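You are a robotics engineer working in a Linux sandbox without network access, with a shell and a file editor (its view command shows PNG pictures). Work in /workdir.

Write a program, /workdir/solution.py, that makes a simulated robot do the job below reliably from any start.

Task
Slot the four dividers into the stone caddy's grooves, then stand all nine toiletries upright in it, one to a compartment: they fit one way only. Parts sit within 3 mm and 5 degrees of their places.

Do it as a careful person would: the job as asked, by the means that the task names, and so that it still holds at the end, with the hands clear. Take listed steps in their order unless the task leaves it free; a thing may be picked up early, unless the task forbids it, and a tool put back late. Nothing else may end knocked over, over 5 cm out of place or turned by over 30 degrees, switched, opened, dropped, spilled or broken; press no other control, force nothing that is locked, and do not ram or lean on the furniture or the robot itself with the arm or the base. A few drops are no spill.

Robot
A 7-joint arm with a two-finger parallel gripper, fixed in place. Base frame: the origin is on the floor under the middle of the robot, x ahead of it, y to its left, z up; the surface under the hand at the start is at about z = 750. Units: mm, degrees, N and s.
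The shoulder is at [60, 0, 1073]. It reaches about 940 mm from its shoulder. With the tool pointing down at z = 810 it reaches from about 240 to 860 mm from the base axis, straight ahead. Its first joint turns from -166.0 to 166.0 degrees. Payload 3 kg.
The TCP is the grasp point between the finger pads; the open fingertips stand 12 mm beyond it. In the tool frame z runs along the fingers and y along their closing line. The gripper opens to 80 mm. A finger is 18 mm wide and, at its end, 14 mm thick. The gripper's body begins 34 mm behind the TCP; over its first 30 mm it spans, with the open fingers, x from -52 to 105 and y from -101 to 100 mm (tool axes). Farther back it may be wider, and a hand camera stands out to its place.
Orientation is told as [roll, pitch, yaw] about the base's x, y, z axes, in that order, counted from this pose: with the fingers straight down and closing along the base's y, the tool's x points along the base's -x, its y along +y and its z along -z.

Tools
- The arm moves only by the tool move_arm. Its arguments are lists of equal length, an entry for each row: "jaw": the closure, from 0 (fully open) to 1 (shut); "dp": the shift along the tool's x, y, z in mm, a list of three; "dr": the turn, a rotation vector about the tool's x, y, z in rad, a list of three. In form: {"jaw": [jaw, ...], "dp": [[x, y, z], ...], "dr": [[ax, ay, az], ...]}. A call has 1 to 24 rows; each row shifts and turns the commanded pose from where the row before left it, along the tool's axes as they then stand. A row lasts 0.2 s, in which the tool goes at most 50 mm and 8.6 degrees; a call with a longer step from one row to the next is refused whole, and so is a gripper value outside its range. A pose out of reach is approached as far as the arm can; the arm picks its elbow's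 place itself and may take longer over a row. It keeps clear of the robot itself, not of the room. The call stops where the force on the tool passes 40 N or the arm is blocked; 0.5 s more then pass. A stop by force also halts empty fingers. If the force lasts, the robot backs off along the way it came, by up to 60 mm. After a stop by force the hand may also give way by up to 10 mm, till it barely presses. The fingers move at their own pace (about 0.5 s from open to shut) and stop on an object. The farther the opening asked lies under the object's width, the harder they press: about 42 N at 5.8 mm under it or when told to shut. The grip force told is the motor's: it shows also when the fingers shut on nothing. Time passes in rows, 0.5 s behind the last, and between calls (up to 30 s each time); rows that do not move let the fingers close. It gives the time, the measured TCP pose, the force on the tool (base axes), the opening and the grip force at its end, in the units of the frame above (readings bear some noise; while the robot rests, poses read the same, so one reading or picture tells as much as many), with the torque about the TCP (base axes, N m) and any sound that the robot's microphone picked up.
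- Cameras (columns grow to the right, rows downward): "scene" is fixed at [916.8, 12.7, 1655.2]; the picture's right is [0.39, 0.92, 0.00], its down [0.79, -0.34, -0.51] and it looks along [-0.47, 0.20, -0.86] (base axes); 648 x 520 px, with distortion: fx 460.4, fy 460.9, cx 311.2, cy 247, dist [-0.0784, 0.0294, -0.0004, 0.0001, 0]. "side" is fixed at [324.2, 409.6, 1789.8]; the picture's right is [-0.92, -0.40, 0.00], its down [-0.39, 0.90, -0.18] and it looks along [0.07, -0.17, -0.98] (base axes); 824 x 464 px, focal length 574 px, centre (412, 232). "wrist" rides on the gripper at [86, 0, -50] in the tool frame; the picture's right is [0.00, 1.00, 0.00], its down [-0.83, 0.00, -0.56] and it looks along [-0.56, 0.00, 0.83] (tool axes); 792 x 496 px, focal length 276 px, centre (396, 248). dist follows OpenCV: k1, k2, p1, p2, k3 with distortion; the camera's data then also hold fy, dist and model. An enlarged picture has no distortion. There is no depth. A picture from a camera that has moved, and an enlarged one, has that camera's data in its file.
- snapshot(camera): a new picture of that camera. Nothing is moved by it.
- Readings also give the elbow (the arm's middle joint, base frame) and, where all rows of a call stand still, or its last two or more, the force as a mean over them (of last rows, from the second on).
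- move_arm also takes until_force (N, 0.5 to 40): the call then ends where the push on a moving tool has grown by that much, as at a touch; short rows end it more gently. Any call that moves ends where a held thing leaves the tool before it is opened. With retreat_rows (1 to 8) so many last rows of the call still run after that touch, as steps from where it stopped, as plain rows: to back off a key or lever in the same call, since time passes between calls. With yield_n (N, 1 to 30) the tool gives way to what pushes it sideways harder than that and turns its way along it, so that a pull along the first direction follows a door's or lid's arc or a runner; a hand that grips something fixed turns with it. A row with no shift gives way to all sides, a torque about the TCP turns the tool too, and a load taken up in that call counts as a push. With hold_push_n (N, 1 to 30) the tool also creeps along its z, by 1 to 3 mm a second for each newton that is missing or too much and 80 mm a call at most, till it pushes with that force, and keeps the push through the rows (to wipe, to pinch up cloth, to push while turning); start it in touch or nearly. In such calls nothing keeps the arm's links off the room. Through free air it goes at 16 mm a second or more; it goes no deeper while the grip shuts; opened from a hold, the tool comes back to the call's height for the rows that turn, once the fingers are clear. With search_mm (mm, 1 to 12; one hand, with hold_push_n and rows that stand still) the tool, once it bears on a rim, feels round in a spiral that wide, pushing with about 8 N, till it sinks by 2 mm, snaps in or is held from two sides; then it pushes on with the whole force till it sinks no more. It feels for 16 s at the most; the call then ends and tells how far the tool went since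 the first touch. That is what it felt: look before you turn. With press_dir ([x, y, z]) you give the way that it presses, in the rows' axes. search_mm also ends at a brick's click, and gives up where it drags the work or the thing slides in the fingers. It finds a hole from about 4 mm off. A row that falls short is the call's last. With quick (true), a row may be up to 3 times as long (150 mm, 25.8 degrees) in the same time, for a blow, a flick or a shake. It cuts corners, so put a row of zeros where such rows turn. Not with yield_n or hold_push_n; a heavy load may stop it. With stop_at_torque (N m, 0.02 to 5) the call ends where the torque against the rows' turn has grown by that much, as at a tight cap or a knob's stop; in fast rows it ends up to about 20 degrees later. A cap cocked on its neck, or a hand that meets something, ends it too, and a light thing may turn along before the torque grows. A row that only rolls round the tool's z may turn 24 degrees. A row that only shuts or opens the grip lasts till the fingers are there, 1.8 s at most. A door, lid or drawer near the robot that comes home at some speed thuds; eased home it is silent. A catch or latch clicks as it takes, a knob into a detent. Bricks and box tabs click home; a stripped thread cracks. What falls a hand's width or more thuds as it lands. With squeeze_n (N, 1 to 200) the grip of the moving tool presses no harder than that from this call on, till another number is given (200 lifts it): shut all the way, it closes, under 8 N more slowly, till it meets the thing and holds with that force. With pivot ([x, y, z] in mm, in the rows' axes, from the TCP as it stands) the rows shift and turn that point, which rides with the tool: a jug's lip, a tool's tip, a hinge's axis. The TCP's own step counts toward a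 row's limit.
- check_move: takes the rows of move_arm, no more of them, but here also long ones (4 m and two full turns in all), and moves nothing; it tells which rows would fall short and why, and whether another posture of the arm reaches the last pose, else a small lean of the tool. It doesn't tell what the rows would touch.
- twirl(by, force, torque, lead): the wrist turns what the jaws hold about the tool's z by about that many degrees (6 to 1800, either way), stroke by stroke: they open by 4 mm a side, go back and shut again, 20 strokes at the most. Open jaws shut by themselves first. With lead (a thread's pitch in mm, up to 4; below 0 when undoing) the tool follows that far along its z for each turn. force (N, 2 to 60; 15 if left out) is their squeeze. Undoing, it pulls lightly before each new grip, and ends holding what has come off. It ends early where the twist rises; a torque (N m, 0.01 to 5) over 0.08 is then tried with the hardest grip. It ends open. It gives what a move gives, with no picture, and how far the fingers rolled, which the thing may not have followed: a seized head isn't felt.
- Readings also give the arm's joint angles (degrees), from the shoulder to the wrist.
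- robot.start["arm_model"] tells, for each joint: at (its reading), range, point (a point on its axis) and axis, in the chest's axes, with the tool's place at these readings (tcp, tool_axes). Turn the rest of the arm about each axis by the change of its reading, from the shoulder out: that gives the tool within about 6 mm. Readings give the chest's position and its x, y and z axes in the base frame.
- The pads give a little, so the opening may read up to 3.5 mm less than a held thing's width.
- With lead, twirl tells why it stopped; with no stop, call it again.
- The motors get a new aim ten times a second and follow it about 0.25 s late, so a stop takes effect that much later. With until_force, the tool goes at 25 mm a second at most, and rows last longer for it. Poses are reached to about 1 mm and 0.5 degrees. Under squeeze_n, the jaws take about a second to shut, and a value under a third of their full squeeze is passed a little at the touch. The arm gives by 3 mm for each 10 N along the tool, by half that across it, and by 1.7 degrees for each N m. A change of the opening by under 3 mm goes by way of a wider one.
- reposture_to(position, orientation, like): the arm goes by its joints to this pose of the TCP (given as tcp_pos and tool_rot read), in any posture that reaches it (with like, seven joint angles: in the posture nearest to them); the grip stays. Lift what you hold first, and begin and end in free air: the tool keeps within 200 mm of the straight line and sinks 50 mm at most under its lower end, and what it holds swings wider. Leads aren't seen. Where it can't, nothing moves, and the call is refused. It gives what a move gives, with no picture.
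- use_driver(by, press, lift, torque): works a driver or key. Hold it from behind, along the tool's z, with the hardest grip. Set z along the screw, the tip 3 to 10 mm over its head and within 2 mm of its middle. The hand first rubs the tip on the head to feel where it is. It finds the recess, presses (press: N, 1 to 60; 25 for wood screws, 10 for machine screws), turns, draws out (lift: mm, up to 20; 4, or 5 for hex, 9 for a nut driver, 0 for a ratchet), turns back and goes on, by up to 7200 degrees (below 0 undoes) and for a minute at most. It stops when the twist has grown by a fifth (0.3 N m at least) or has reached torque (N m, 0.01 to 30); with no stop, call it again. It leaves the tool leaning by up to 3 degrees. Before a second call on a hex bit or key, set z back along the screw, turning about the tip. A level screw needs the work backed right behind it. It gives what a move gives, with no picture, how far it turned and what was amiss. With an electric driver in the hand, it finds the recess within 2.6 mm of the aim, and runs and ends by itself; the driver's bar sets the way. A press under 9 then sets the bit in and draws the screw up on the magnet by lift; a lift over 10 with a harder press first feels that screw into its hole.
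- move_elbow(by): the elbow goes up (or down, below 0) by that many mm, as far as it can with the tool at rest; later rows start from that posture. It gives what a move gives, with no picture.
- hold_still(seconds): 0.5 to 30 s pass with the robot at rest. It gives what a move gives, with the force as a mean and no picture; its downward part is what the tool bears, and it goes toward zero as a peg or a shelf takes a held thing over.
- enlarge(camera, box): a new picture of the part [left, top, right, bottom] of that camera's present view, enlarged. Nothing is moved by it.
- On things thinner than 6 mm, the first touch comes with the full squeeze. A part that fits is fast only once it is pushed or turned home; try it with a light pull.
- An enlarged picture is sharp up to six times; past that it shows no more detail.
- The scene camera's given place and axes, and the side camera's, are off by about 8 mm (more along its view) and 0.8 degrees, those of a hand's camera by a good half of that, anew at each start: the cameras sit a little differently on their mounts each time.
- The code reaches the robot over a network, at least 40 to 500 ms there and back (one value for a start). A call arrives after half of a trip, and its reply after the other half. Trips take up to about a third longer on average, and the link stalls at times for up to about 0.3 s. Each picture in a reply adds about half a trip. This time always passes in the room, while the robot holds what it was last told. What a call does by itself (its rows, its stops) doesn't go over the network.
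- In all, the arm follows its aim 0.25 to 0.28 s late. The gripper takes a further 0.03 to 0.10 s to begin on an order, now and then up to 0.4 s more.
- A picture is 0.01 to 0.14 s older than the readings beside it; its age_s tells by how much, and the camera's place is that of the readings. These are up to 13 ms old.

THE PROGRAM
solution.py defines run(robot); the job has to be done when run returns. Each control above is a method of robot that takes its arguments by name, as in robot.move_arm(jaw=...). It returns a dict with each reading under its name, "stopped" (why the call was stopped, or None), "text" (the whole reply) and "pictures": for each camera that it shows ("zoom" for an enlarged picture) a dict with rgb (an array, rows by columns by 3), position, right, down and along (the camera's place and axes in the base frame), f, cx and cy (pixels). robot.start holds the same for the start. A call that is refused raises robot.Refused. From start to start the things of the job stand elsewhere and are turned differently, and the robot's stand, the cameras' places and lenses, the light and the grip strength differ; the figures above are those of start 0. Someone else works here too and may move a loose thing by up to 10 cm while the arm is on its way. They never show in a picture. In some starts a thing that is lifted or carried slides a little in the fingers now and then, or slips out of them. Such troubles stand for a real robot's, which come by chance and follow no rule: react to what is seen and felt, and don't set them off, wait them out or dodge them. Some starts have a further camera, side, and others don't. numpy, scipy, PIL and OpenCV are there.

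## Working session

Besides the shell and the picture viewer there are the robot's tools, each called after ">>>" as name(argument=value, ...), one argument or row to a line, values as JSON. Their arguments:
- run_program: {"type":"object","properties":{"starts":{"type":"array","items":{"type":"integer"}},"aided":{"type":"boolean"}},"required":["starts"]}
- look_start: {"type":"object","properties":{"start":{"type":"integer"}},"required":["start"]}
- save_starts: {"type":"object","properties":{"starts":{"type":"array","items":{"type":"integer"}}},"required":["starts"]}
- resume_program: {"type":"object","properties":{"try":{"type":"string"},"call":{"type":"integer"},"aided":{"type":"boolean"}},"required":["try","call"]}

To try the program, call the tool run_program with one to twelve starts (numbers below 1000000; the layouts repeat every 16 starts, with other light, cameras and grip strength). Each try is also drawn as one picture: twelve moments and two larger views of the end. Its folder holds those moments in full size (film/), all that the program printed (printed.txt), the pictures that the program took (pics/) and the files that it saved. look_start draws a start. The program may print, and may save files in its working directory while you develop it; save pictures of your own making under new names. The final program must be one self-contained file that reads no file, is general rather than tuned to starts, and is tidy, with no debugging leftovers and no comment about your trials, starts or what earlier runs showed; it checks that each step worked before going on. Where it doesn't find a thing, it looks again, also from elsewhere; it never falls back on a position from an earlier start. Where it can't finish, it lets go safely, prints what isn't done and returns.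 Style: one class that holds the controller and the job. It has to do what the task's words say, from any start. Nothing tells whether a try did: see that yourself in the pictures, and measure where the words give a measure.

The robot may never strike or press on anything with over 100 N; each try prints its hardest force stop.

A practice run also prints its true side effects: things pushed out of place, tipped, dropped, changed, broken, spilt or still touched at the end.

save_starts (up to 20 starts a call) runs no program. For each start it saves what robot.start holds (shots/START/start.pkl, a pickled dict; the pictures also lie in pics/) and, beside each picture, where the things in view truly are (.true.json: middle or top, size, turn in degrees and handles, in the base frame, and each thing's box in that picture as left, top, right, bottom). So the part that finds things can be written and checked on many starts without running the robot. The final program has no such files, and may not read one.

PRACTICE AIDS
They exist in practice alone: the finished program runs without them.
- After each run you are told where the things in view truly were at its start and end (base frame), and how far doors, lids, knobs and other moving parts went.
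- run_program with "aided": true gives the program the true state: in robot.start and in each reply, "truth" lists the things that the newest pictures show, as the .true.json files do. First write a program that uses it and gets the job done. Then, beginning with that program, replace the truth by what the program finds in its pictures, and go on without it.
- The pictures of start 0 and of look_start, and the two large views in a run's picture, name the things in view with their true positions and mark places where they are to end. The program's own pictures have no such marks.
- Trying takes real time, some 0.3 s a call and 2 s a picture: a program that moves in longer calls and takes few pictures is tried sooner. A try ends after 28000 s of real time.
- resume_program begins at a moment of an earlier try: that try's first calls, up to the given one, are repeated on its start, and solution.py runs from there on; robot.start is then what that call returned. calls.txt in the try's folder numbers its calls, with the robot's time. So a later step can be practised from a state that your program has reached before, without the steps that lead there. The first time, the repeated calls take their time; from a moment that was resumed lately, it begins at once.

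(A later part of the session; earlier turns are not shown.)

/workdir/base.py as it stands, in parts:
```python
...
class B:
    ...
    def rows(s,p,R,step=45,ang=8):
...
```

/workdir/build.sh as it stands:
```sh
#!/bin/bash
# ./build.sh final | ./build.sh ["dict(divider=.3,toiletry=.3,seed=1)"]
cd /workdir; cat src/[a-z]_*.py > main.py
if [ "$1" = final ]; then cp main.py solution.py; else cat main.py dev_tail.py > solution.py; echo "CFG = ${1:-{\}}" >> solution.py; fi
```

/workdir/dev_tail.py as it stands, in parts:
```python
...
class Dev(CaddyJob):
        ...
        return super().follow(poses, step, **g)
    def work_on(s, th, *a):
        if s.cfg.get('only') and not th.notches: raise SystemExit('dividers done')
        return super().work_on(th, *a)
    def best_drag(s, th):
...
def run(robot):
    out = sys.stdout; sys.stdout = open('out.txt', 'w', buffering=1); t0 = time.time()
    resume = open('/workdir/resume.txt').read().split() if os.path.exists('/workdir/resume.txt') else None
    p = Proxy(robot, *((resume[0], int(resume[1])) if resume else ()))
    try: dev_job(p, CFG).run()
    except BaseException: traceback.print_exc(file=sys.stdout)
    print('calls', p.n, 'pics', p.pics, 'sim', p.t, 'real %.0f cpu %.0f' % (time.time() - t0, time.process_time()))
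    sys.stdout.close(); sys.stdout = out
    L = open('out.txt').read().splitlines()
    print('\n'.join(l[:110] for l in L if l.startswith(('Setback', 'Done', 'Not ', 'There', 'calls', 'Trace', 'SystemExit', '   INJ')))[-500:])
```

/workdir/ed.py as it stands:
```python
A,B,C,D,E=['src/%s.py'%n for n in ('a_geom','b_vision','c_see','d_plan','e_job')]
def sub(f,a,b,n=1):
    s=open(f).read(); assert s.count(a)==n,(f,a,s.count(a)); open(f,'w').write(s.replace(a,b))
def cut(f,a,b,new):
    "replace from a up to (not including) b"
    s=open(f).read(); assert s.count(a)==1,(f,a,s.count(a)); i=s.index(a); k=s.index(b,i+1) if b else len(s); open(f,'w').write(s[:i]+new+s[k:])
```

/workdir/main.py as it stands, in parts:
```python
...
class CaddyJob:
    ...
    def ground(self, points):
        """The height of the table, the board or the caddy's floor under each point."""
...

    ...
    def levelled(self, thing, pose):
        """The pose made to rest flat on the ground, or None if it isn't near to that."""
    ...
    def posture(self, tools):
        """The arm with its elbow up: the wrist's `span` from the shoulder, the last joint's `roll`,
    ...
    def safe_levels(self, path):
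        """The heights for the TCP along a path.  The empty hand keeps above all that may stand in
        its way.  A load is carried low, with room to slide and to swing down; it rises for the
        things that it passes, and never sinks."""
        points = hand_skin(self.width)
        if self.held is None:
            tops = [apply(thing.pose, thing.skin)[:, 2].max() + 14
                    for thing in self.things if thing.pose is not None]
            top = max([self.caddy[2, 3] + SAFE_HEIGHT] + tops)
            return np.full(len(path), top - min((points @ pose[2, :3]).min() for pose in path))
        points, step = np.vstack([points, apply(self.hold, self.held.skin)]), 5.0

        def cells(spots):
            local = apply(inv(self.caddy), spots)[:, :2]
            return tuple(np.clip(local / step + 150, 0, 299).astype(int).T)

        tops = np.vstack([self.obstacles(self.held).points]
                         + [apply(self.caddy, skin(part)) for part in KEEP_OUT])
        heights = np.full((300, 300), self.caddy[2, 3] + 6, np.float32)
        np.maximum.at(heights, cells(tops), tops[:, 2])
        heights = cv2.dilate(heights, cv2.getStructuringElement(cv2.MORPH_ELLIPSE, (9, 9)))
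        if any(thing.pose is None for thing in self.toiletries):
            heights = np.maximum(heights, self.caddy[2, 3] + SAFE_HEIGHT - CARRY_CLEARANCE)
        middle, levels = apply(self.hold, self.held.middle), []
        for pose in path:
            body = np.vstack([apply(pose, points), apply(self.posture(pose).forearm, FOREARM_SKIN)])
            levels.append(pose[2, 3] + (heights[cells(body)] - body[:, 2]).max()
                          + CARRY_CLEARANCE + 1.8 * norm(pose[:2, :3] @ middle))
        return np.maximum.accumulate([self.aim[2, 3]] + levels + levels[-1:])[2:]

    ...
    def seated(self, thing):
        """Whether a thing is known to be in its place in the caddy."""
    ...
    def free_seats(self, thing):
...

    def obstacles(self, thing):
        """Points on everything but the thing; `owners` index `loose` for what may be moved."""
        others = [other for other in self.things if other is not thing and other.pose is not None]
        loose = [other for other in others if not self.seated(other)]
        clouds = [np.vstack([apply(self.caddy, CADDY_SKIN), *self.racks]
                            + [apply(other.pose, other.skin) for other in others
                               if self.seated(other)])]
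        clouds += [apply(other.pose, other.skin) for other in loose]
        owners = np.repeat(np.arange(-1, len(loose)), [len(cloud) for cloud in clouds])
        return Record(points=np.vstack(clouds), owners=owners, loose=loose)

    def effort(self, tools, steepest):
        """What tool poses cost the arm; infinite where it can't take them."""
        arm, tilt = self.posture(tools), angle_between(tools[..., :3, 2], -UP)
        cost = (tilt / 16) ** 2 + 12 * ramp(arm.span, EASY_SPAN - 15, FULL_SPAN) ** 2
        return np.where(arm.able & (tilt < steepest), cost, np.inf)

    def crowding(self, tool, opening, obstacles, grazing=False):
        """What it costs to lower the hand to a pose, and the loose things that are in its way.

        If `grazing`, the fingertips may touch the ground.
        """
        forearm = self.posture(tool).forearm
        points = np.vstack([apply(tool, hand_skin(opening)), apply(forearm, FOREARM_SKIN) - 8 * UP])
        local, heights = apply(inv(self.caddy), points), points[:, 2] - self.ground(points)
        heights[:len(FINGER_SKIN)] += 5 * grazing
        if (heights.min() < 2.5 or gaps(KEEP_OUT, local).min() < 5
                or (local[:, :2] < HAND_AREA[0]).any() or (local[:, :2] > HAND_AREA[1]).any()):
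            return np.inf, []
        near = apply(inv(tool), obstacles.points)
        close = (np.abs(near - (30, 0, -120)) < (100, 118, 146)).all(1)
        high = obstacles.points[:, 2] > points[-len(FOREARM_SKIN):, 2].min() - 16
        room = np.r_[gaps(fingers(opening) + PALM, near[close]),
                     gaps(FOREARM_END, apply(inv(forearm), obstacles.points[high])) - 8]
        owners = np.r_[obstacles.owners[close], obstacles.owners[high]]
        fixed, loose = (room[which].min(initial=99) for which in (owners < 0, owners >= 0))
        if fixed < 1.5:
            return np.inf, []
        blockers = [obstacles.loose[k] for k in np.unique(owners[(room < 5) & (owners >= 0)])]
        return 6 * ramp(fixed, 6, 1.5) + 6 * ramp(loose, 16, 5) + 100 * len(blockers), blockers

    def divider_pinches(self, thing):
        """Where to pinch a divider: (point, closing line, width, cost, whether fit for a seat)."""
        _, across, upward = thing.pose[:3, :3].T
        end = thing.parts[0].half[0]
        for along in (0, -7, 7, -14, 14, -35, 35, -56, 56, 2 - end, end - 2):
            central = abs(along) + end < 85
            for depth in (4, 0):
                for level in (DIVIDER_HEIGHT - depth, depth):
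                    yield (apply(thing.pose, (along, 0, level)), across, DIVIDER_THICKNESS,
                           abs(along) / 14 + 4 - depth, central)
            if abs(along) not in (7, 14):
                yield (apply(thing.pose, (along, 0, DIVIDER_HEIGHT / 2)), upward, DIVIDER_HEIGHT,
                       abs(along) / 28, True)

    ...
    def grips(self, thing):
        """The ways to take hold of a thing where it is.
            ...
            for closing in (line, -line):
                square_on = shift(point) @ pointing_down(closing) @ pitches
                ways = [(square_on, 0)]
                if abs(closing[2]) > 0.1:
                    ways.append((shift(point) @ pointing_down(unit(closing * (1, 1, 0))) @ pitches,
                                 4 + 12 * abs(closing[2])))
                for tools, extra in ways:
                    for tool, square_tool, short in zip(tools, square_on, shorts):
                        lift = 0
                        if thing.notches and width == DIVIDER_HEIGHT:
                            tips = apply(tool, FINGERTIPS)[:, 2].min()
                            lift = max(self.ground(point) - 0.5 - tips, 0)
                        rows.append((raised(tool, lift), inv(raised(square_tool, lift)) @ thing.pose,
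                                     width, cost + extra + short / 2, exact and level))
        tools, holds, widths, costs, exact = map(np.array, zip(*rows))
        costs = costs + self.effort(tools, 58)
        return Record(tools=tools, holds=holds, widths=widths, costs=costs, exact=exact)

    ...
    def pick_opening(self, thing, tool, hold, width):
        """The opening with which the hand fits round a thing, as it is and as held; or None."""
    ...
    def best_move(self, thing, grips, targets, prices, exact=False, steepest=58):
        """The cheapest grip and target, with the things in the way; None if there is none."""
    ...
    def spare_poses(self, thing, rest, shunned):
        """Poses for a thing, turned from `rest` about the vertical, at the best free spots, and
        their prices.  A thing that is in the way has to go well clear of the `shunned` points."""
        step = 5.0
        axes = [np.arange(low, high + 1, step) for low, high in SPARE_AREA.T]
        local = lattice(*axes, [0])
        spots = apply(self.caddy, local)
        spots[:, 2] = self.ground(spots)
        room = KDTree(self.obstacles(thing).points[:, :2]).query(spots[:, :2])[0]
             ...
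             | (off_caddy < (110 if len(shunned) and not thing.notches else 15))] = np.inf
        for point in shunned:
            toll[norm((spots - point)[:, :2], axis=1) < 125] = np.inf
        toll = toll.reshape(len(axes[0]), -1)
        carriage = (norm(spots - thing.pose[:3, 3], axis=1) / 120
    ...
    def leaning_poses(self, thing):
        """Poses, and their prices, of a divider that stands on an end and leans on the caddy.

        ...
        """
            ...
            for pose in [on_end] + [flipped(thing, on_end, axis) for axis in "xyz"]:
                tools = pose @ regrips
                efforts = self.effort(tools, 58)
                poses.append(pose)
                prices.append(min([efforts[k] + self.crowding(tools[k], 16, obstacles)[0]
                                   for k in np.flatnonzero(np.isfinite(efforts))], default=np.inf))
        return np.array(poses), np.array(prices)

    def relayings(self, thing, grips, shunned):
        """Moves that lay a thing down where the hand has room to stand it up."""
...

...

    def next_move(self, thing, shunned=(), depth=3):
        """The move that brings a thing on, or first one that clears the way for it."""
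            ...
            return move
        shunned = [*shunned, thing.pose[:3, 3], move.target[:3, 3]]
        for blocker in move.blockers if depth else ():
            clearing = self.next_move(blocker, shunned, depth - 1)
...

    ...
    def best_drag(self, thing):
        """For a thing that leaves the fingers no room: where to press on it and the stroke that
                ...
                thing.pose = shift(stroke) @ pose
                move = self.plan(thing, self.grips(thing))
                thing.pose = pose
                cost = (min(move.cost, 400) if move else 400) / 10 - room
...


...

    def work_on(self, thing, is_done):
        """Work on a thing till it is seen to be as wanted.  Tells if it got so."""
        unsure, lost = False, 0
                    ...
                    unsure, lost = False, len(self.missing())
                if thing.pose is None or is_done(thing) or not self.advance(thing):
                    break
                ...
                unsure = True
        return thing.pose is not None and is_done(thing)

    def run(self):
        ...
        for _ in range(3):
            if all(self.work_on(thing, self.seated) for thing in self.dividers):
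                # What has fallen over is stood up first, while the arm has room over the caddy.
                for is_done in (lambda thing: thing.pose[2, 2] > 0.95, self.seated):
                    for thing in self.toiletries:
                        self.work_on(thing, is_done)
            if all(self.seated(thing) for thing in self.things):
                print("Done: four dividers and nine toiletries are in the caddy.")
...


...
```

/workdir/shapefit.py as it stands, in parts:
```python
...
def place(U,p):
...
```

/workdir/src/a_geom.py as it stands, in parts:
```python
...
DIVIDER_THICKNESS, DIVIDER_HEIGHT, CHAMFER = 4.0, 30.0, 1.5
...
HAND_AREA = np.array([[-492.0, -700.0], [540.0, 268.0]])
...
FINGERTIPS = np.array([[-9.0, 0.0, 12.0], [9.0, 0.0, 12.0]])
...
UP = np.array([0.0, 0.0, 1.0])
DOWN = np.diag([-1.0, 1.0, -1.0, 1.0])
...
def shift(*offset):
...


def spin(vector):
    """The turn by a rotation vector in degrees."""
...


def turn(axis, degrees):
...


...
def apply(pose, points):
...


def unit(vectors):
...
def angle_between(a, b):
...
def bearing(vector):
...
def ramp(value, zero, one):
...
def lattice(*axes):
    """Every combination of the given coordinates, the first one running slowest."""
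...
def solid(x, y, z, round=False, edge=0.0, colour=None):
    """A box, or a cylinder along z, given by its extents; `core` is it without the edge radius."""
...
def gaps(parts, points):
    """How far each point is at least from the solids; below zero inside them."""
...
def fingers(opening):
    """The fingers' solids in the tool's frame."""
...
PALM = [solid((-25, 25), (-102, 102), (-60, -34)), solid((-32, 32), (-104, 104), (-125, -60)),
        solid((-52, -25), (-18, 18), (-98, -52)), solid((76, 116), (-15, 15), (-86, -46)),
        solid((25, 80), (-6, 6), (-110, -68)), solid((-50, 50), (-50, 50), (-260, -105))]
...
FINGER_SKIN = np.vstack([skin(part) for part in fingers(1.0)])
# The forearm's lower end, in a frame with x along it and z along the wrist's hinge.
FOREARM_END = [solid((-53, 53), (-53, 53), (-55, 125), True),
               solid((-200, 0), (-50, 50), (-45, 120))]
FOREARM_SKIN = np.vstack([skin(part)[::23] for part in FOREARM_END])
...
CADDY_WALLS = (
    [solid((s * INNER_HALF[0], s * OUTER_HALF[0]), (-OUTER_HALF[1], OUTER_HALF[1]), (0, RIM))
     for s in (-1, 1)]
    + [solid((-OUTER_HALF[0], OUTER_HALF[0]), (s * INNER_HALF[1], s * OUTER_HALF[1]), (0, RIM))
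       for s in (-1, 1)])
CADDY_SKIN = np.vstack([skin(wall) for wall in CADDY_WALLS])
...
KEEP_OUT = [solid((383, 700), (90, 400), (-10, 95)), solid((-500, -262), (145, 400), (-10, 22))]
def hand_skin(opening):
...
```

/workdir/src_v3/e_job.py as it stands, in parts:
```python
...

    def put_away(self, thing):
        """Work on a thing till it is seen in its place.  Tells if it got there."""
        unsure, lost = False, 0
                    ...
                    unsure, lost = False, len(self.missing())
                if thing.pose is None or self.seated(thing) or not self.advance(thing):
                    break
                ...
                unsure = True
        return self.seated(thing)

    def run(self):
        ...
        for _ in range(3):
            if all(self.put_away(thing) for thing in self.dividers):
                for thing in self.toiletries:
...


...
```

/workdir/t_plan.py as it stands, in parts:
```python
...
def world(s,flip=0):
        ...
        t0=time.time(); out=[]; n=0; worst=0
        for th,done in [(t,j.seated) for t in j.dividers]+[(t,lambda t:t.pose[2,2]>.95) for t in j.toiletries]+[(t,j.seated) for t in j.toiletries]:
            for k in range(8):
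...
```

```bash
cd /workdir && cat > /tmp/e4.py <<'E'
import sys; sys.path.insert(0,'/workdir')
from ed import *
sub(E,'''                # What has fallen over is stood up first, while the arm has room over the caddy.
                for is_done in (lambda thing: thing.pose[2, 2] > 0.95, self.seated):
                    for thing in self.toiletries:
                        self.work_on(thing, is_done)
''','''                for thing in self.toiletries:
                    self.put_away(thing)
''')
sub(E,"self.work_on(thing, self.seated)","self.put_away(thing)")
sub(E,'''    def work_on(self, thing, is_done):
        """Work on a thing till it is seen to be as wanted.  Tells if it got so."""''','''    def put_away(self, thing):
        """Work on a thing till it is seen in its place.  Tells if it got there."""''')
sub(E,"or is_done(thing) or","or self.seated(thing) or")
sub(E,"return thing.pose is not None and is_done(thing)","return self.seated(thing)")
sub('dev_tail.py',"def work_on(s, th, *a):","def put_away(s, th):"); sub('dev_tail.py',"super().work_on(th, *a)","super().put_away(th)")
sub('t_plan.py',"[(t,lambda t:t.pose[2,2]>.95) for t in j.toiletries]+[(t,j.seated) for t in j.toiletries]","[(t,j.seated) for t in j.toiletries*2]")
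cut(D,"    def obstacles(self, thing):","    def effort",'''    def obstacles(self, thing):
        """Points on everything but the thing.  `owners` index `movable`, and are below zero for
        the caddy, its dividers and the racks; `firm` marks all that is in its place."""
        others = [other for other in self.things if other is not thing and other.pose is not None]
        fixed = [apply(self.caddy, CADDY_SKIN), *self.racks]
        movable, clouds, firm = [], [], [True]
        for other in others:
            if other.notches and self.seated(other):
                fixed.append(apply(other.pose, other.skin))
            else:
                movable.append(other)
                clouds.append(apply(other.pose, other.skin))
                firm.append(self.seated(other))
        counts = [len(cloud) for cloud in [np.vstack(fixed)] + clouds]
        return Record(points=np.vstack(fixed + clouds), movable=movable, firm=np.repeat(firm, counts),
                      owners=np.repeat(np.arange(-1, len(movable)), counts))

''')
cut(D,"    def crowding(self","    def divider_pinches",'''    def arm_skin(self, tool, opening):
        """Points all over the hand and the forearm's end, those on the fingers first."""
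        return np.vstack([apply(tool, hand_skin(opening)),
                          apply(self.posture(tool).forearm, FOREARM_SKIN)])

    def crowding(self, tool, opening, obstacles, grazing=False):
        """What it costs to lower the hand to a pose, and the things that have to make way for it.

        If `grazing`, the fingertips may touch the ground.
        """
        points = self.arm_skin(tool, opening)
        local, heights = apply(inv(self.caddy), points), points[:, 2] - self.ground(points)
        heights[:len(FINGER_SKIN)] += 5 * grazing
        if (heights.min() < 2.5 or gaps(KEEP_OUT, local).min() < 5
                or (local[:, :2] < HAND_AREA[0]).any() or (local[:, :2] > HAND_AREA[1]).any()):
            return np.inf, []
        near, room = apply(inv(tool), obstacles.points), np.full(len(obstacles.points), 99.0)
        close = (np.abs(near - (30, 0, -120)) < (100, 118, 146)).all(1)
        room[close] = gaps(fingers(opening) + PALM, near[close])
        high = obstacles.points[:, 2] > points[-len(FOREARM_SKIN):, 2].min() - 20
        if high.any():
            near = apply(inv(self.posture(tool).forearm), obstacles.points[high])
            room[high] = np.minimum(room[high], gaps(FOREARM_END, near))
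        firm = obstacles.firm
        owners = np.unique(obstacles.owners[room < np.where(firm, 1.5, 5)])
        if (owners < 0).any():
            return np.inf, []
        blockers = [obstacles.movable[owner] for owner in owners]
        return (6 * ramp(room[firm].min(), 6, 1.5) + 6 * ramp(room[~firm].min(initial=99), 16, 5)
                + sum(400 if self.seated(other) else 100 for other in blockers)), blockers

''')
sub(A,'''# The forearm's lower end, in a frame with x along it and z along the wrist's hinge.
FOREARM_END = [solid((-53, 53), (-53, 53), (-55, 125), True),
               solid((-200, 0), (-50, 50), (-45, 120))]''','''# The room that the forearm's end needs, in a frame with x along it and z along the wrist's hinge.
FOREARM_END = [solid((-60, 60), (-60, 60), (-60, 130), True),
               solid((-200, 0), (-57, 57), (-50, 125))]''')
sub(D,'''        for point in shunned:
            toll[norm((spots - point)[:, :2], axis=1) < 125] = np.inf
''','''        if len(shunned):
            low = shunned[shunned[:, 2] < self.caddy[2, 3] + thing.height + 25]
            toll[KDTree(low[:, :2]).query(spots[:, :2])[0] < 35] = np.inf
''')
sub(D,"        shunned = [*shunned, thing.pose[:3, 3], move.target[:3, 3]]\n",'''        shunned = np.vstack([np.reshape(shunned, (-1, 3)), apply(move.target, thing.skin),
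                             self.arm_skin(thing.pose @ move.approach, move.opening),
                             self.arm_skin(move.target @ inv(move.hold), move.width)])
''')
sub(D,'''            body = np.vstack([apply(pose, points), apply(self.posture(pose).forearm, FOREARM_SKIN)])
''','''            body = np.vstack([self.arm_skin(pose, self.width), apply(pose @ self.hold, self.held.skin)])
''')
sub(D,'''        points = hand_skin(self.width)
        if self.held is None:
''','''        if self.held is None:
            points = hand_skin(self.width)
''')
sub(D,"        points, step = np.vstack([points, apply(self.hold, self.held.skin)]), 5.0\n","        step = 5.0\n")
E
python /tmp/e4.py; ./build.sh; export OMP_NUM_THREADS=1; (python t_plan.py 0 1 2 3 4 5 6 7 > /tmp/p1.txt 2>&1 & python t_plan.py 8 9 10 11 12 13 14 15 > /tmp/p2.txt 2>&1; wait; cat /tmp/p1.txt /tmp/p2.txt | sed 's/ s[0-9]*\/[0-9]*//g' | cut -c1-330)
```

```text
0 0 moves 14 4s worst 0.7 cotto->[ 320 -150] c5 t0/0
1 0 moves 17 8s worst 1.4 talc ->[-380 -115] c5 t0/0; long  c10 t10/10; nail ->[-230   60] c6 t0/0; short c13 t20/20; rose ->[255 -54]L c81 t20/20; rose ->[ 260 -115] c24 t38/52
1 1 moves 17 7s worst 1.0 talc ->[-380 -115] c5 t0/0; long  c10 t10/10; nail ->[-230   60] c6 t0/0; short c13 t20/20; rose ->[191 -44]L c82 t20/20; rose ->[ 260 -120] c21 t45/45
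2 0 moves 15 5s worst 0.9 long  c3 t0/0!1/26(sp465); long  c20 t30/30; soap ->[-355  -90] c4 t0/0; talc ->[-375 -160] c8 t0/0; cotto c16 t30/30; rose  c4 t20/20
3 0 moves 13 3s worst 0.7 
4 0 moves 13 4s worst 0.7 
5 0 moves 16 7s worst 1.6 talc ->[-255  -90] c4 t0/0; short c21 t30/30; cold  c13 t30/30; lip b->[ 222 -129]L c79 t0/0; lip b->[ 250 -135] c23 t53/37!1/18(sp689); lip b c0 t0/0!1/26(sp622); nail  c6 t20/20; rose  c9 t20/20
5 1 moves 16 6s worst 1.1 talc ->[-255  -90] c4 t0/0; short c21 t30/30; cold  c13 t30/30; lip b->[ 222 -129]L c80 t10/10; lip b->[ 250 -135] c23 t53/37!1/18(sp689); lip b c0 t0/0!1/26(sp622); nail  c6 t20/20; rose  c9 t20/20
6 0 moves 15 6s worst 2.2 scent->[255 -50]L c76 t0/0; scent->[ 260 -120] c19 t38/52
6 1 moves 15 5s worst 1.4 scent->[-315  115]L c79 t0/0; scent->[-205   65] c28 t50/40
7 0 moves 15 6s worst 1.1 long  c14 t10/10; cold  c15 t20/20; cotto->[275 -55]L c80 t20/20; cotto->[215 -10] c23 t45/45
7 1 moves 14 5s worst 1.1 long  c14 t10/10; cold  c15 t20/20; cotto->[250 -45] c23 t45/45!1/22(sp699); cotto c0 t0/0!2/7(sp655)
8 0 moves 15 4s worst 0.6 rose ->[220 -46]L c84 t20/20; rose ->[-325  -65] c22 t45/45
8 1 moves 19 9s worst 2.7 nail ->[-315  -50] c3 t0/0; rose ->[220   4]L c91 t30/30; rose ->[ 260 -120] c23 t45/45; talc ->[-215   50] c7 t0/0
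9 0 moves 18 11s worst 2.3 talc ->[-380 -125] c4 t0/0; talc ->[-220  125] c8 t0/0; lip b->[-391  -48]L c75 t10/10; lip b->[-401  -78]L c72 t10/10; lip b->[-400  -30] c23 t45/45; lip b c3 t20/20
9 1 moves 17 8s worst 2.3 talc ->[-380 -125] c4 t0/0; talc ->[-225   65] c6 t0/0; lip b->[ 287 -130]L c76 t10/10; lip b->[ 265 -130] c21 t50/40
10 0 moves 16 4s worst 1.0 talc ->[-370    5] c10 t0/0; soap  c13 t20/20; cotto c12 t30/30; nail ->[-245 -150] c36 t45/45!2/16(sp724); rose ->[-245 -110] c25 t38/38!2/11(sp722)
11 0 moves 16 6s worst 1.4 long  c16 t30/30; soap ->[-255  -70] c4 t0/0; hair ->[-365 -102]L c68 t0/0; hair ->[-365 -100] c18 t45/45
11 1 moves 15 5s worst 0.8 long  c16 t30/30; soap ->[-255  -70] c4 t0/0; hair ->[-390  -50] c18 t45/45
12 0 moves 15 5s worst 0.8 soap ->[-270  -45] c4 t0/0; short c11 t10/10; cotto->[-385 -100] c12 t20/20
13 0 moves 15 5s worst 1.0 talc ->[-315 -100] c8 t0/0; short c9 t10/10; rose ->[-205  125] c21 t30/30; cold  c23 t30/30
14 0 moves 15 5s worst 1.4 hair ->[-240  -50] c2 t0/0; nail ->[ 270 -120] c32 t45/45
15 0 moves 15 5s worst 0.8 soap ->[-385 -135] c6 t10/10; cotto c12 t20/20; hair ->[-380 -105] c19 t45/45
15 1 moves 16 6s worst 1.1 soap ->[-385 -135] c6 t10/10; cotto c12 t20/20; hair ->[-402 -125]L c70 t0/0; hair ->[-390 -120] c18 t45/45
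```

```bash
cd /workdir && cat > t_drop.py <<'E'
import sys
from t_plan import *
from scipy.optimize import minimize
def field(j,th):
    H=np.full((700,500),-9.0,np.float32); o=np.array([350,250])
    g=lattice(np.arange(700)-350,np.arange(500)-250,[0]); H[:]=(j.ground(apply(j.caddy,g))-j.caddy[2,3]).reshape(700,500)
    S=[(np.eye(4),w) for w in CADDY_WALLS]+[(inv(j.caddy)@t.pose,p) for t in j.things if t is not th and t.pose is not None for p in t.parts]
    for u,v in ((-100,-164),(100,-122),(100,-164),(-100,-122)):
        S+=[(shift(u,v,0),solid((s*43,s*58),(-11,11),(0,12))) for s in (-1,1)]
    for P,p in S:
        c=apply(P,p.mid+(p.core-p.mid)*p.half/(p.half-p.edge)); m=np.zeros(H.shape,np.uint8)
        cv2.fillConvexPoly(m,cv2.convexHull(np.round(c[:,1::-1]+o[::-1]).astype(np.int32)),1); H[m>0]=np.maximum(H[m>0],c[:,2].max())
    return H,o
def dense(p):
    q=lattice(*[np.linspace(-1,1,int(h/1.5)+2) for h in p.half]); q=q[np.abs(q).max(1)==1]
    if p.round: q[:,:2]=unit(q[:,:2])*np.abs(q[:,:2]).max(1,keepdims=True)
    return p.mid+q*p.half
def settle(j,th,R0,xy,slide=4):
    H,o=field(j,th); pts=np.vstack([dense(p) for p in th.parts])-th.parts[0].mid
    def pose(a):
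        R=spin((a[0]*10,a[1]*10,0))@R0; q=apply(R,pts); c=xy+a[2:]*3; i=np.clip(np.round(q[:,:2]+c+o).astype(int),0,(699,499))
        return shift(*c,(H[i[:,0],i[:,1]]-q[:,2]).max())@R
    a=np.zeros(4)
    for _ in range(2): a=minimize(lambda a:pose(a)[2,3]+norm(a[2:])*3/slide,a,method='Nelder-Mead',options=dict(initial_simplex=a+np.vstack([np.zeros(4),np.eye(4)*.6]),maxfev=300)).x
    return j.caddy@pose(a)@shift(-th.parts[0].mid)
def desc(j,th):
    l=inv(j.caddy)@th.pose; return '%s t%.0f/%.0f y%.0f'%(apply(l,th.middle).round().astype(int),angle_between(l[:3,2],UP),angle_between(l[:3,0],UP),bearing(l[:3,0]))
def case(seed,kind):
    r=np.random.default_rng(seed); j,_=world(seed%16); n=r.integers(4) if kind=='d' else 4+r.integers(9)
    for k,t in enumerate(j.things[:n]): t.pose=j.free_seats(t)[0]
    th=j.things[n]; a=apply(inv(j.caddy),th.pose[:3,3]); b=apply(inv(j.caddy),j.free_seats(th)[0][:3,3]); f=min(1,r.random()*1.3)
    if kind=='t': f=max(f,0)**.5
    xy=(a+(b-a)*f)[:2]+r.normal(0,12,2); xy[1]=max(xy[1],-185)
    if kind=='d': R0=turn('z',r.normal(0,12)+(90*f if n>1 else 0)*r.choice([-1,1]))@turn('x',r.choice([0,90,-90,60,-60]))
    else: R0=turn('z',r.random()*360)@turn('x',r.choice([20,60,90,90]))@turn('z',r.choice([0,90]))
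    th.pose=settle(j,th,R0,xy); lv=j.levelled(th,th.pose); th.pose=th.pose if lv is None else lv
    return j,th
def chain(j,th):
    out=[]
    for k in range(16):
        if j.seated(th): return True,out
        m=j.next_move(th)
        if m is None:
            d=j.best_drag(th) if len(th.strokes)<8 else None
            if d is None: return False,out+['NOWAY '+desc(j,th)]
            th.strokes.append(d.stroke); l=inv(j.caddy)@shift(d.stroke)@th.pose; R=l.copy(); R[:3,3]=0
            th.pose=settle(j,th,R,apply(l,th.parts[0].mid)[:2],2); lv=j.levelled(th,th.pose); th.pose=th.pose if lv is None else lv; out.append('DRAG'); continue
        m.thing.pose=m.target; z=m.target[2,2]
        out.append(('' if m.thing is th else m.thing.name[:4]+':')+('seat' if j.seated(m.thing) else 'up' if z>.9 else 'down' if z<-.9 else 'end' if th.notches and abs(m.target[2,0])>.9 else 'lay'))
    return False,out
if __name__=='__main__':
    kind=sys.argv[1]; bad=0; S=eval(sys.argv[2])
    for seed in S:
        j,th=case(seed,kind); d=desc(j,th); t=time.time(); ok,out=chain(j,th); bad+=not ok
        if not ok or len(out)>4 or 'DRAG' in out or len(sys.argv)>3: print(seed,'OK ' if ok else 'BAD',th.name[:5],d,' '.join(out),'%.0fs'%(time.time()-t),flush=True)
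    print('bad',bad,'of',len(S))
E
export OMP_NUM_THREADS=1; (timeout 570 python t_drop.py d "range(0,40)" > /tmp/p1.txt 2>&1 & timeout 570 python t_drop.py t "range(0,60)" > /tmp/p2.txt 2>&1; wait; cat /tmp/p1.txt /tmp/p2.txt | cut -c1-250)
```

```text
0 BAD short [-44 -92  10] t114/91 y-0 DRAG DRAG DRAG DRAG lay lay lay lay lay lay lay lay lay lay lay lay 51s
1 BAD long  [ 7  1 28] t90/78 y14 DRAG DRAG DRAG DRAG DRAG DRAG DRAG DRAG NOWAY [ 7 22 28] t91/78 y15 64s
2 BAD short [ -51 -104   10] t123/90 y-13 DRAG DRAG DRAG DRAG DRAG lay lay lay lay lay lay lay lay lay lay lay 40s
3 BAD short [ -47 -113   24] t118/102 y-30 DRAG DRAG DRAG NOWAY [  14 -174    5] t98/96 y-35 29s
4 BAD short [ 37 -47  42] t90/90 y40 DRAG DRAG DRAG DRAG DRAG DRAG DRAG DRAG NOWAY [   1 -174    7] t95/80 y42 77s
5 BAD short [-28   5  42] t90/90 y104 DRAG DRAG DRAG DRAG DRAG DRAG DRAG DRAG NOWAY [-20  -3  42] t90/90 y104 43s
6 OK  long  [ 25 -65  42] t90/90 y12 DRAG DRAG up seat 26s
7 OK  short [ 36 -11  42] t90/90 y85 DRAG DRAG DRAG lay end nail:up up seat 55s
9 OK  long  [ 43 -65  42] t90/90 y14 DRAG lay end up seat 24s
10 BAD short [ -72 -109   15] t19/90 y21 up up up up up up up up up up up up up up up up 7s
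11 OK  long  [-19 -94  12] t46/90 y-4 DRAG DRAG DRAG DRAG DRAG DRAG DRAG long:up cold:up lay end up scen:up seat 49s
12 BAD short [-16   9  42] t90/90 y-71 DRAG DRAG DRAG DRAG DRAG DRAG DRAG DRAG NOWAY [-10   7  42] t90/90 y-71 49s
13 BAD short [50  1 42] t90/90 y106 DRAG DRAG DRAG DRAG DRAG NOWAY [ 19 169  -7] t90/90 y106 17s
14 OK  lip b [-100  -80   12] t90/105 y-129 talc:up hair:up lay up seat 6s
17 OK  rose  [ 72 121   4] t90/90 y-96 DRAG cold:up soap:up lay up seat 25s
29 OK  hair  [-111  -33   18] t90/53 y-172 DRAG lay up seat 18s
39 OK  hair  [-104  -37   19] t90/90 y0 DRAG lay up seat 20s
45 OK  hair  [-108    4   19] t90/90 y-176 DRAG lay up seat 18s
bad 0 of 60
```

```bash
cd /workdir && cat > /tmp/a.py <<'E'
import sys; sys.path.insert(0,'/workdir')
from t_drop import *
j,th=case(10,'d')
for k in range(3):
    m=j.next_move(th); th.pose=m.target; print(desc(j,th),m.cost,j.levelled(th,th.pose) is not None, len(j.free_seats(th)))
    g=j.grips(th); print(np.isfinite(g.costs).sum(),(np.isfinite(g.costs)&g.exact).sum()); 
    mm=j.best_move(th,g,j.free_seats(th),0,True,32); print(mm and mm.cost)
    mm=j.best_move(th,g,j.free_seats(th),0,True,58); print(mm and (mm.cost,angle_between((mm.target@inv(mm.hold))[:3,2],-UP)))
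print('shoulder',apply(inv(j.caddy),j.shoulder))
for s in j.free_seats(th):
  for yaw in (0,180):
    print([ (p,round(float(j.effort(t,32)),1),round(j.crowding(t,11,j.obstacles(th))[0])) for p in (-30,-20,-10,0,10,20,30) for t in [s@shift(0,0,26)@turn('z',yaw)@DOWN@turn('y',p)]])
j,th=case(0,'d'); th.pose=j.levelled(th,j.caddy@shift(250,-100,2)@turn('x',90)); g=j.grips(th)
P,c=j.leaning_poses(th); print(c.round()); print(j.best_move(th,g,P,c,True))
E
OMP_NUM_THREADS=1 python /tmp/a.py
```

```text
[-375   55    6] t0/90 y-90 19.145274097384373 True 1
277 131
None
None
[-375   55    6] t0/90 y-90 13.824593773465295 True 1
277 131
None
None
[-375   55    6] t0/90 y-90 13.824593773465295 True 1
277 131
None
None
shoulder [-217.4 -752.3  314. ]Traceback (most recent call last):
  File "/tmp/a.py", line 12, in <module>
    print([ (p,round(float(j.effort(t,32)),1),round(j.crowding(t,11,j.obstacles(th))[0])) for p in (-30,-20,-10,0,10,20,30) for t in [s@shift(0,0,26)@turn('z',yaw)@DOWN@turn('y',p)]])
                                              ~~~~~^^^^^^^^^^^^^^^^^^^^^^^^^^^^^^^^^^^^^
OverflowError: cannot convert float infinity to integer
```

```bash
cd /workdir && sed -i 's/round(j.crowding(t,11,j.obstacles(th))\[0\])/float(np.round(j.crowding(t,11,j.obstacles(th))[0]))/' /tmp/a.py; OMP_NUM_THREADS=1 python /tmp/a.py | tail -9 | cut -c1-300
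```

```text
       [ 0.6,  0. , -0.8,  3.5],
       [-0. , -1. ,  0. , 15. ],
       [ 0. ,  0. ,  0. ,  1. ]]), hold=array([[-0.8,  0.6, -0. , 51. ],
       [ 0. , -0. , -1. , 15. ],
       [-0.6, -0.8, -0. , 44.3],
       [ 0. ,  0. ,  0. ,  1. ]]), width=np.float64(30.0), opening=np.float64(42.0), cost=np.float64(30.853456017840852), exact=True, target=array([[  0. ,   0.7,   0.7, 461.4],
       [ -0. ,  -0.7,   0.7, 287.6],
       [  1. ,  -0.1,  -0. , 828.3],
       [  0. ,   0. ,   0. ,   1. ]]), blockers=[])
```

```bash
cd /workdir && cat > /tmp/e5.py <<'E'
import sys; sys.path.insert(0,'/workdir')
from ed import *
cut(D,"                        lift = 0\n","        tools, holds, widths, costs, exact =",'''                        lift = np.eye(4)
                        if thing.notches and width == DIVIDER_HEIGHT:   # no deeper than its back
                            face = thing.pose[:3, 1] * np.sign(thing.pose[2, 1])
                            depth = ((point - apply(square_tool, FINGERTIPS)) @ face).max()
                            lift = shift(face * max(depth - DIVIDER_THICKNESS / 2 - 0.5, 0))
                        rows.append((lift @ tool, inv(lift @ square_tool) @ thing.pose, width,
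                                     cost + extra + short / 2, exact and level))
''')
cut(D,"    def relayings(self","    def next_move",'''    def lying_poses(self, thing, shunned):
        """Sets of poses, with their prices, of a thing that is laid down at a spare spot."""
        step = 15 if thing.round else 180 if thing.notches else 90
        rests = [turn("x", 90) @ turn("z", roll) for roll in range(0, 360, step)]
        rests += [turn("x", 180)] * bool(thing.notches)
        rests.sort(key=lambda rest: -rest[2, :3] @ thing.pose[2, :3])
        obstacles = self.obstacles(thing)
        for rest in rests[:1 if abs(thing.pose[2, 2]) < 0.3 else 3]:
            poses, prices = self.spare_poses(thing, rest, shunned)
            for index, pose in enumerate(poses if not (len(shunned) or thing.notches) else ()):
                tool = (shift(apply(pose, (0, 0, thing.height - 12)) + 8 * UP)
                        @ turn("z", bearing(pose[:3, 2])) @ turn("y", 45) @ DOWN)
                prices[index] += self.effort(tool, 58) + self.crowding(tool, 60, obstacles)[0]
            yield poses, prices + 60

    def seating(self, thing, grips):
        return self.best_move(thing, grips, self.free_seats(thing), 0, True, 32)

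    def leads_on(self, thing, pose):
        """Whether a thing that is put down in a pose can be brought a stage further from there."""
        before, thing.pose, self.held = (thing.pose, self.held), pose, None
        grips = self.grips(thing)
        if pose[2, 2] > 0.95:
            move = self.seating(thing, grips)
        else:
            move = self.best_move(thing, grips, *self.spare_poses(thing, np.eye(4), ()))
            if move is None and thing.notches and abs(pose[2, 0]) < 0.5:
                move = self.best_move(thing, grips, *self.leaning_poses(thing))
        thing.pose, self.held = before
        return move is not None

    def staging(self, thing, grips, poses, prices):
        """The cheapest move to one of the poses that leads on; else a dear one that doesn't."""
        def bar(pose, radius):
            errors = inv(pose) @ poses
            prices[(norm(errors[:, :3, 3], axis=1) < radius)
                   & (np.trace(errors, axis1=1, axis2=2) > 3.9)] = np.inf

        if not len(poses):
            return None
        if thing is not self.held:
            bar(thing.pose, 30)
        fallback = None
        for _ in range(10):
            move = self.best_move(thing, grips, poses, prices)
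            if move is None or self.leads_on(thing, move.target):
                return move or fallback
            move.cost += 250
            fallback = fallback or move
            bar(move.target, 130)
        return fallback

    def plan(self, thing, grips, shunned=()):
        """A move into the caddy.  Failing that, or if there are points to shun, one that stands
        the thing at a spare spot, or else one that makes it easier to stand it up."""
        move = self.seating(thing, grips) if thing.way_known and not len(shunned) else None
        if move is not None:
            return move
        moves = [self.staging(thing, grips, *self.spare_poses(thing, np.eye(4), shunned))]
        if thing.pose[2, 2] < 0.95 and (moves[0] is None or moves[0].cost > 60):
            options = list(self.lying_poses(thing, shunned))
            if thing.notches and not len(shunned):
                options.append(self.leaning_poses(thing))
            moves += [self.staging(thing, grips, *option) for option in options]
        return min(filter(None, moves), key=lambda move: move.cost, default=None)

''')
sub(D,"move = self.plan(thing, self.grips(thing))\n                thing.pose = pose","move = self.best_move(thing, self.grips(thing), thing.pose[None], 0)\n                thing.pose = pose")
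E
python /tmp/e5.py; ./build.sh; export OMP_NUM_THREADS=1; (timeout 570 python t_drop.py d "range(0,20)" v > /tmp/p1.txt 2>&1 & timeout 570 python t_drop.py d "range(20,40)" v > /tmp/p2.txt 2>&1; wait; cat /tmp/p1.txt /tmp/p2.txt | cut -c1-200)
```

```text
0 OK  short [-44 -92  10] t114/91 y-0 lay lay end up cott:up seat 9s
1 OK  long  [ 7  1 28] t90/78 y14 lay end up seat 8s
2 BAD short [ -51 -104   10] t123/90 y-13 talc:up lay scen:up lay lay lay lay lay lay lay lay lay lay lay lay lay 44s
3 OK  short [ -47 -113   24] t118/102 y-30 end up seat 3s
4 OK  short [ 37 -47  42] t90/90 y40 lay end up nail:up seat 6s
5 BAD short [-28   5  42] t90/90 y104 lay lay lay lay lay lay lay lay lay lay lay lay lay lay lay lay 48s
6 OK  long  [ 25 -65  42] t90/90 y12 end up seat 4s
7 OK  short [ 36 -11  42] t90/90 y85 lay lay end end up seat 18s
8 OK  short [-41  -4  55] t0/90 y-118 up seat 1s
9 OK  long  [ 43 -65  42] t90/90 y14 end up cold:up seat 5s
10 OK  short [ -72 -109   15] t19/90 y21 up talc:up seat 9s
11 OK  long  [-19 -94  12] t46/90 y-4 DRAG cold:up lay end up scen:up seat 25s
12 BAD short [-16   9  42] t90/90 y-71 lay lay lay lay lay lay lay lay lay lay lay lay lay lay lay lay 55s
13 OK  short [50  1 42] t90/90 y106 end up cott:up seat 5s
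14 OK  long  [ -72 -139   21] t5/95 y-4 up seat 3s
15 OK  short [ 22 -11  42] t90/90 y95 lay lay end up seat 8s
16 OK  short [ 42 -60  42] t90/90 y72 lay end up seat 4s
17 OK  short [  67 -145   12] t91/98 y-4 end up seat 7s
18 OK  short [ 38 -22  42] t90/90 y-60 lay scen:up lay lay end up soap:up seat 23s
19 OK  short [-20  -7  55] t0/90 y-82 up seat 1s
bad 3 of 20
20 OK  short [  0 -45  42] t90/90 y-49 end up nail:up cott:up seat 8s
21 OK  long  [ 0  1 42] t90/90 y-1 end up seat 6s
22 OK  short [-80 -98  15] t0/90 y-6 up seat 1s
23 BAD long  [-19 -95  13] t143/90 y5 lay lay lay lay lay lay lay lay lay lay lay lay lay lay lay lay 50s
24 OK  long  [ 33 -55  42] t90/90 y-4 end up seat 4s
25 BAD short [  93 -191    1] t57/90 y0 DRAG DRAG DRAG DRAG DRAG DRAG DRAG DRAG NOWAY [  57 -191    1] t57/90 y0 14s
26 OK  short [-44 -66  42] t90/90 y-11 end up seat 4s
27 OK  long  [ -48 -124   45] t0/90 y10 up seat 1s
28 OK  short [-28  -6  42] t90/90 y93 end up soap:up talc:up seat 13s
29 OK  short [-10 -44  42] t90/90 y-58 end up cott:up seat 5s
30 OK  long  [-56 -95  15] t0/90 y-3 up seat 2s
31 OK  short [  96 -161   14] t90/90 y17 lay end up seat 8s
32 OK  short [  3 -23  42] t90/90 y-75 lay end up cott:up seat 9s
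33 BAD short [ 10 -31  42] t90/90 y-85 lay lay lay lay lay lay lay lay lay lay lay lay lay lay lay lay 49s
34 OK  long  [ 31 -29  31] t88/76 y8 cold:up lay end up lip :up talc:up seat 18s
35 OK  long  [-27 -95  27] t31/80 y12 up soap:up seat 4s
36 OK  long  [ 45 -57  42] t90/90 y13 end up nail:up seat 7s
37 OK  long  [-30 -44  31] t90/104 y8 talc:up end up seat 7s
38 OK  long  [ -58 -120   45] t0/90 y3 up seat 1s
39 OK  short [  0 -47  42] t90/90 y49 lay end end up seat 15s
bad 3 of 20
```

```bash
cd /workdir && cat > /tmp/a.py <<'E'
import sys; sys.path.insert(0,'/workdir')
from t_drop import *
for seed in (5,12,23,33,2):
    j,th=case(seed,'d'); print(seed,'shoulder',apply(inv(j.caddy),j.shoulder))
    P,c=j.leaning_poses(th); print(' prices',np.round(c[::2]).tolist())
    m=j.next_move(th)
    if m.thing is not th: m.thing.pose=m.target; m=j.next_move(th)
    th.pose=m.target; g=j.grips(th); print(' laid',desc(j,th),m.cost)
    for k in np.argsort(c)[:12:3]:
        if np.isfinite(c[k]):
            m=j.best_move(th,g,P[k:k+1],0); was=th.pose; th.pose=P[k]; g2=j.grips(th)
            m2=j.best_move(th,g2,*j.spare_poses(th,np.eye(4),())); print('   ',desc(j,th),m and round(m.cost),m2 and round(m2.cost)); th.pose=was
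E
OMP_NUM_THREADS=1 python /tmp/a.py | cut -c1-300
```

```text
5 shoulder [-267.5 -603.   313.9]
 prices [inf, inf, inf, inf, 8.0, inf, 8.0, 16.0, 13.0, 8.0, inf, 8.0, 8.0, 8.0, 8.0, 8.0, 8.0, 8.0]
 laid [-230  -95    2] t90/90 y90 76.44159983210304
    [ 0 79 69] t90/176 y90 None 35
    [50 79 69] t90/176 y90 None 32
    [-87 -50  69] t90/176 y-180 None 33
    [-50 -79  69] t90/176 y-90 None 36
12 shoulder [-267.6 -603.   313.9]
 prices [inf, inf, inf, inf, 8.0, inf, 8.0, 16.0, 8.0, 8.0, inf, inf, inf, 8.0, 8.0, 8.0, 8.0, 8.0, 8.0, 8.0]
 laid [200 -50   2] t90/90 y150 79.70920635092168
    [ 0 79 69] t90/176 y90 None 40
    [50 79 69] t90/176 y90 None 35
    [-50  79  69] t90/176 y90 None 30
    [-50 -79  69] t90/4 y90 None 29
23 shoulder [-167.1 -652.5  313.9]
 prices [inf, inf, inf, inf, inf, inf, 8.0, inf, 8.0, 12.0, 8.0, 8.0, 8.0, inf, inf, inf, inf, 13.0, 8.0, 8.0, 8.0, 8.0, 8.0, 8.0]
 laid [205 -55   2] t90/90 y0 99.42301211223992
    [50 78 77] t90/176 y90 None 138
    [-50  78  77] t90/4 y-90 None 36
    [ 0 78 77] t90/4 y-90 None 38
    [  0 -78  77] t90/176 y-90 None 36
33 shoulder [-217.5 -602.3  313.9]
 prices [13.0, inf, inf, inf, 8.0, 16.0, 8.0, 8.0, 8.0, 8.0, inf, inf, inf, 8.0, 8.0, 8.0, 8.0, 8.0, 8.0, 8.0]
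 laid [-345 -115   -7] t90/90 y-120 75.84533939797849
    [ 0 79 69] t90/176 y90 None 32
    [ 0 79 69] t90/4 y-90 None 32
    [-50  79  69] t90/176 y90 None 27
    [-50 -79  69] t90/4 y90 None 27
2 shoulder [-250.  -695.1  313.8]
 prices [inf, inf, inf, inf, 8.0, inf, 8.0, inf, 8.0, inf, inf, inf, inf, inf, 8.0, 8.0, 8.0, 8.0, 12.0, 8.0]
 laid [-175  -70    2] t90/90 y180 83.87402388840952
    [ 0 79 69] t90/176 y90 None 29
    [-50 -79  69] t90/176 y-90 None 28
    [-50  79  69] t90/176 y90 None 29
    [  0 -79  69] t90/4 y90 None 29
```

```bash
cd /workdir && cat > /tmp/a.py <<'E'
import sys; sys.path.insert(0,'/workdir')
from t_drop import *
j,th=case(5,'d'); P,c=j.leaning_poses(th); ob=j.obstacles(th)
m=j.next_move(th); th.pose=m.target; g=j.grips(th)
for k in range(len(P)):
    l=apply(inv(j.caddy)@P[k],th.middle)
    if abs(l[0])<1 and l[1]<0 or k==0:
        places=P[k]@inv(g.holds); e=j.effort(places,58); tilt=angle_between(places[:,:3,2],-UP)
        print(k,l,c[k])
        for r in np.flatnonzero((tilt<58)&(g.widths>20)&(np.abs(inv(g.holds)[:,0,3])<8)):
            op=j.pick_opening(th,g.tools[r],g.holds[r],g.widths[r]); A=j.posture(places[r]); B=j.posture(g.tools[r])
            print('   pick tilt %.0f cost %.0f sp %.0f roll %.0f op %s cr %s | place tilt %.0f e %.0f sp %.0f roll %.0f cr %.0f'%(angle_between(g.tools[r][:3,2],-UP),g.costs[r],B.span,B.roll,op,op and j.crowding(g.tools[r],op,ob,True)[0],tilt[r],e[r],A.span,A.roll,j.crowding(places[r],37,ob,True)[0]))
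        if k: break
E
OMP_NUM_THREADS=1 python /tmp/a.py | cut -c1-200
```

```text
0 [ 86.7 -50.   69.3] inf
   pick tilt 38 cost inf sp 367 roll -181 op 42.0 cr 106.0 | place tilt 56 e inf sp 541 roll -221 cr inf
   pick tilt 45 cost inf sp 371 roll -181 op 42.0 cr 106.0 | place tilt 49 e inf sp 541 roll 133 cr inf
   pick tilt 53 cost inf sp 382 roll -182 op 42.0 cr 107.59864489922018 | place tilt 41 e inf sp 540 roll 124 cr inf
   pick tilt 50 cost inf sp 374 roll -182 op 42.0 cr 106.0 | place tilt 44 e inf sp 540 roll 127 cr inf
   pick tilt 38 cost inf sp 367 roll -1 op 42.0 cr inf | place tilt 56 e 12 sp 541 roll -41 cr 0
   pick tilt 45 cost inf sp 371 roll -1 op 42.0 cr inf | place tilt 49 e 9 sp 541 roll -47 cr 0
   pick tilt 53 cost inf sp 382 roll -2 op 42.0 cr inf | place tilt 41 e 7 sp 540 roll -56 cr 0
   pick tilt 50 cost inf sp 374 roll -2 op 42.0 cr inf | place tilt 44 e 8 sp 540 roll -53 cr 0
28 [  0.  -78.7  69.3] 7.9592400396354535
   pick tilt 38 cost inf sp 367 roll -181 op 42.0 cr 106.0 | place tilt 56 e 16 sp 706 roll -200 cr inf
   pick tilt 45 cost inf sp 371 roll -181 op 42.0 cr 106.0 | place tilt 49 e 9 sp 683 roll -198 cr inf
   pick tilt 53 cost inf sp 382 roll -182 op 42.0 cr 107.59864489922018 | place tilt 41 e 7 sp 656 roll -197 cr 6
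   pick tilt 50 cost inf sp 374 roll -182 op 42.0 cr 106.0 | place tilt 44 e 8 sp 666 roll -197 cr inf
   pick tilt 38 cost inf sp 367 roll -1 op 42.0 cr inf | place tilt 56 e 16 sp 706 roll -20 cr 106
   pick tilt 45 cost inf sp 371 roll -1 op 42.0 cr inf | place tilt 49 e 9 sp 683 roll -18 cr 5
   pick tilt 53 cost inf sp 382 roll -2 op 42.0 cr inf | place tilt 41 e 7 sp 656 roll -17 cr 1
   pick tilt 50 cost inf sp 374 roll -2 op 42.0 cr inf | place tilt 44 e 8 sp 666 roll -17 cr 2
```

```bash
cd /workdir && cat > /tmp/e6.py <<'E'
import sys; sys.path.insert(0,'/workdir')
from ed import *
cut(D,"            for index, pose in enumerate(poses if not","            yield poses, prices + 60",'''            for index, pose in enumerate(() if len(shunned) else poses):
                if thing.notches:
                    spot, ways = apply(pose, thing.middle) + 16 * UP, (pose[:3, 0], -pose[:3, 0])
                else:
                    spot, ways = apply(pose, (0, 0, thing.height - 12)) + 8 * UP, (pose[:3, 2],)
                regrips = [shift(spot) @ turn("z", bearing(way)) @ turn("y", 45) @ DOWN
                           for way in ways]
                prices[index] += self.ease(np.array(regrips), 60, obstacles)
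''')
cut(D,"                tools = pose @ regrips\n","        return np.array(poses), np.array(prices)",'''                poses.append(pose)
                prices.append(self.ease(pose @ regrips, 16, obstacles))
''')
sub(D,"    def divider_pinches(self",'''    def ease(self, tools, opening, obstacles):
        """What the cheapest of some tool poses costs."""
        return min((effort + self.crowding(tool, opening, obstacles)[0]
                    for tool, effort in zip(tools, self.effort(tools, 58)) if effort < np.inf),
                   default=np.inf)

    def divider_pinches(self''')
E
python /tmp/e6.py; ./build.sh; export OMP_NUM_THREADS=1; (timeout 570 python t_drop.py d "[2,5,12,23,33,7,15,18,39]+list(range(40,60))" > /tmp/p1.txt 2>&1 & timeout 570 python t_drop.py d "range(60,95)" > /tmp/p2.txt 2>&1; wait; cat /tmp/p1.txt /tmp/p2.txt | cut -c1-200)
```

```text
2 OK  short [ -51 -104   10] t123/90 y-13 talc:up lay scen:up talc:up end up lip :up scen:up seat 21s
12 BAD short [-16   9  42] t90/90 y-71 lay lay lay lay lay lay lay lay lay lay lay lay lay lay lay lay 54s
23 BAD long  [-19 -95  13] t143/90 y5 lay lay lay lay lay lay lay lay lay lay lay lay lay lay lay lay 63s
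33 BAD short [ 10 -31  42] t90/90 y-85 lay lay lay lay lay lay lay lay lay lay lay lay lay lay lay lay 47s
7 OK  short [ 36 -11  42] t90/90 y85 lay lay end end up seat 17s
15 OK  short [ 22 -11  42] t90/90 y95 cold:up lay end up seat 7s
18 OK  short [ 38 -22  42] t90/90 y-60 lay scen:up talc:up end up seat 11s
39 OK  short [  0 -47  42] t90/90 y49 lay end end up seat 14s
42 OK  long  [-34 -79  42] t79/95 y-23 talc:up end up soap:up seat 9s
43 OK  short [  86 -166   14] t90/90 y-19 end up scen:up talc:up seat 5s
45 OK  short [ -3 -28  42] t90/90 y60 lay lay end up cott:up seat 9s
47 BAD long  [-25 -61  42] t90/90 y-17 end end end end end end end end end end end end end end end end 162s
49 OK  long  [-20 -94   7] t72/90 y1 shor:up scen:up hair:up end up seat 20s
58 OK  short [-50 -17  42] t90/90 y-99 talc:up cold:up lay end up seat 9s
bad 4 of 29
60 OK  long  [ -87 -176   13] t57/99 y-15 lay lay end up soap:up talc:up seat 20s
61 OK  long  [-6 -4 28] t90/102 y10 talc:up lay end up soap:up seat 11s
62 OK  long  [-3  0 42] t90/90 y-11 lay cott:up end up seat 9s
66 OK  short [ 19 -25  42] t90/90 y65 lay scen:up talc:up end up seat 12s
74 OK  long  [-18 -90  15] t0/90 y-10 DRAG up seat 14s
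75 OK  short [  80 -126   14] t90/90 y-12 end up scen:up talc:up seat 8s
77 OK  long  [  4 -91  15] t180/90 y8 DRAG down end end end up seat 35s
78 OK  short [-30 -13  42] t90/90 y-81 lay cold:up end up seat 8s
79 OK  long  [ -86 -158   14] t90/90 y16 cold:up soap:up shor:up lay end up seat 46s
80 OK  short [-104 -133   14] t90/90 y-12 lay end up cott:up seat 6s
82 OK  short [-12 -12  42] t90/90 y83 lay scen:up talc:up end up seat 10s
84 OK  short [-53  13  42] t90/90 y75 lay end up nail:up seat 7s
89 OK  short [52  4 42] t90/90 y101 DRAG lay end up hair:up seat 11s
93 OK  short [ 12 -28  42] t90/90 y70 lay end up cott:up seat 6s
94 OK  long  [ -5 -33  28] t90/102 y-0 lay lay cold:up end up seat 11s
bad 0 of 35
```

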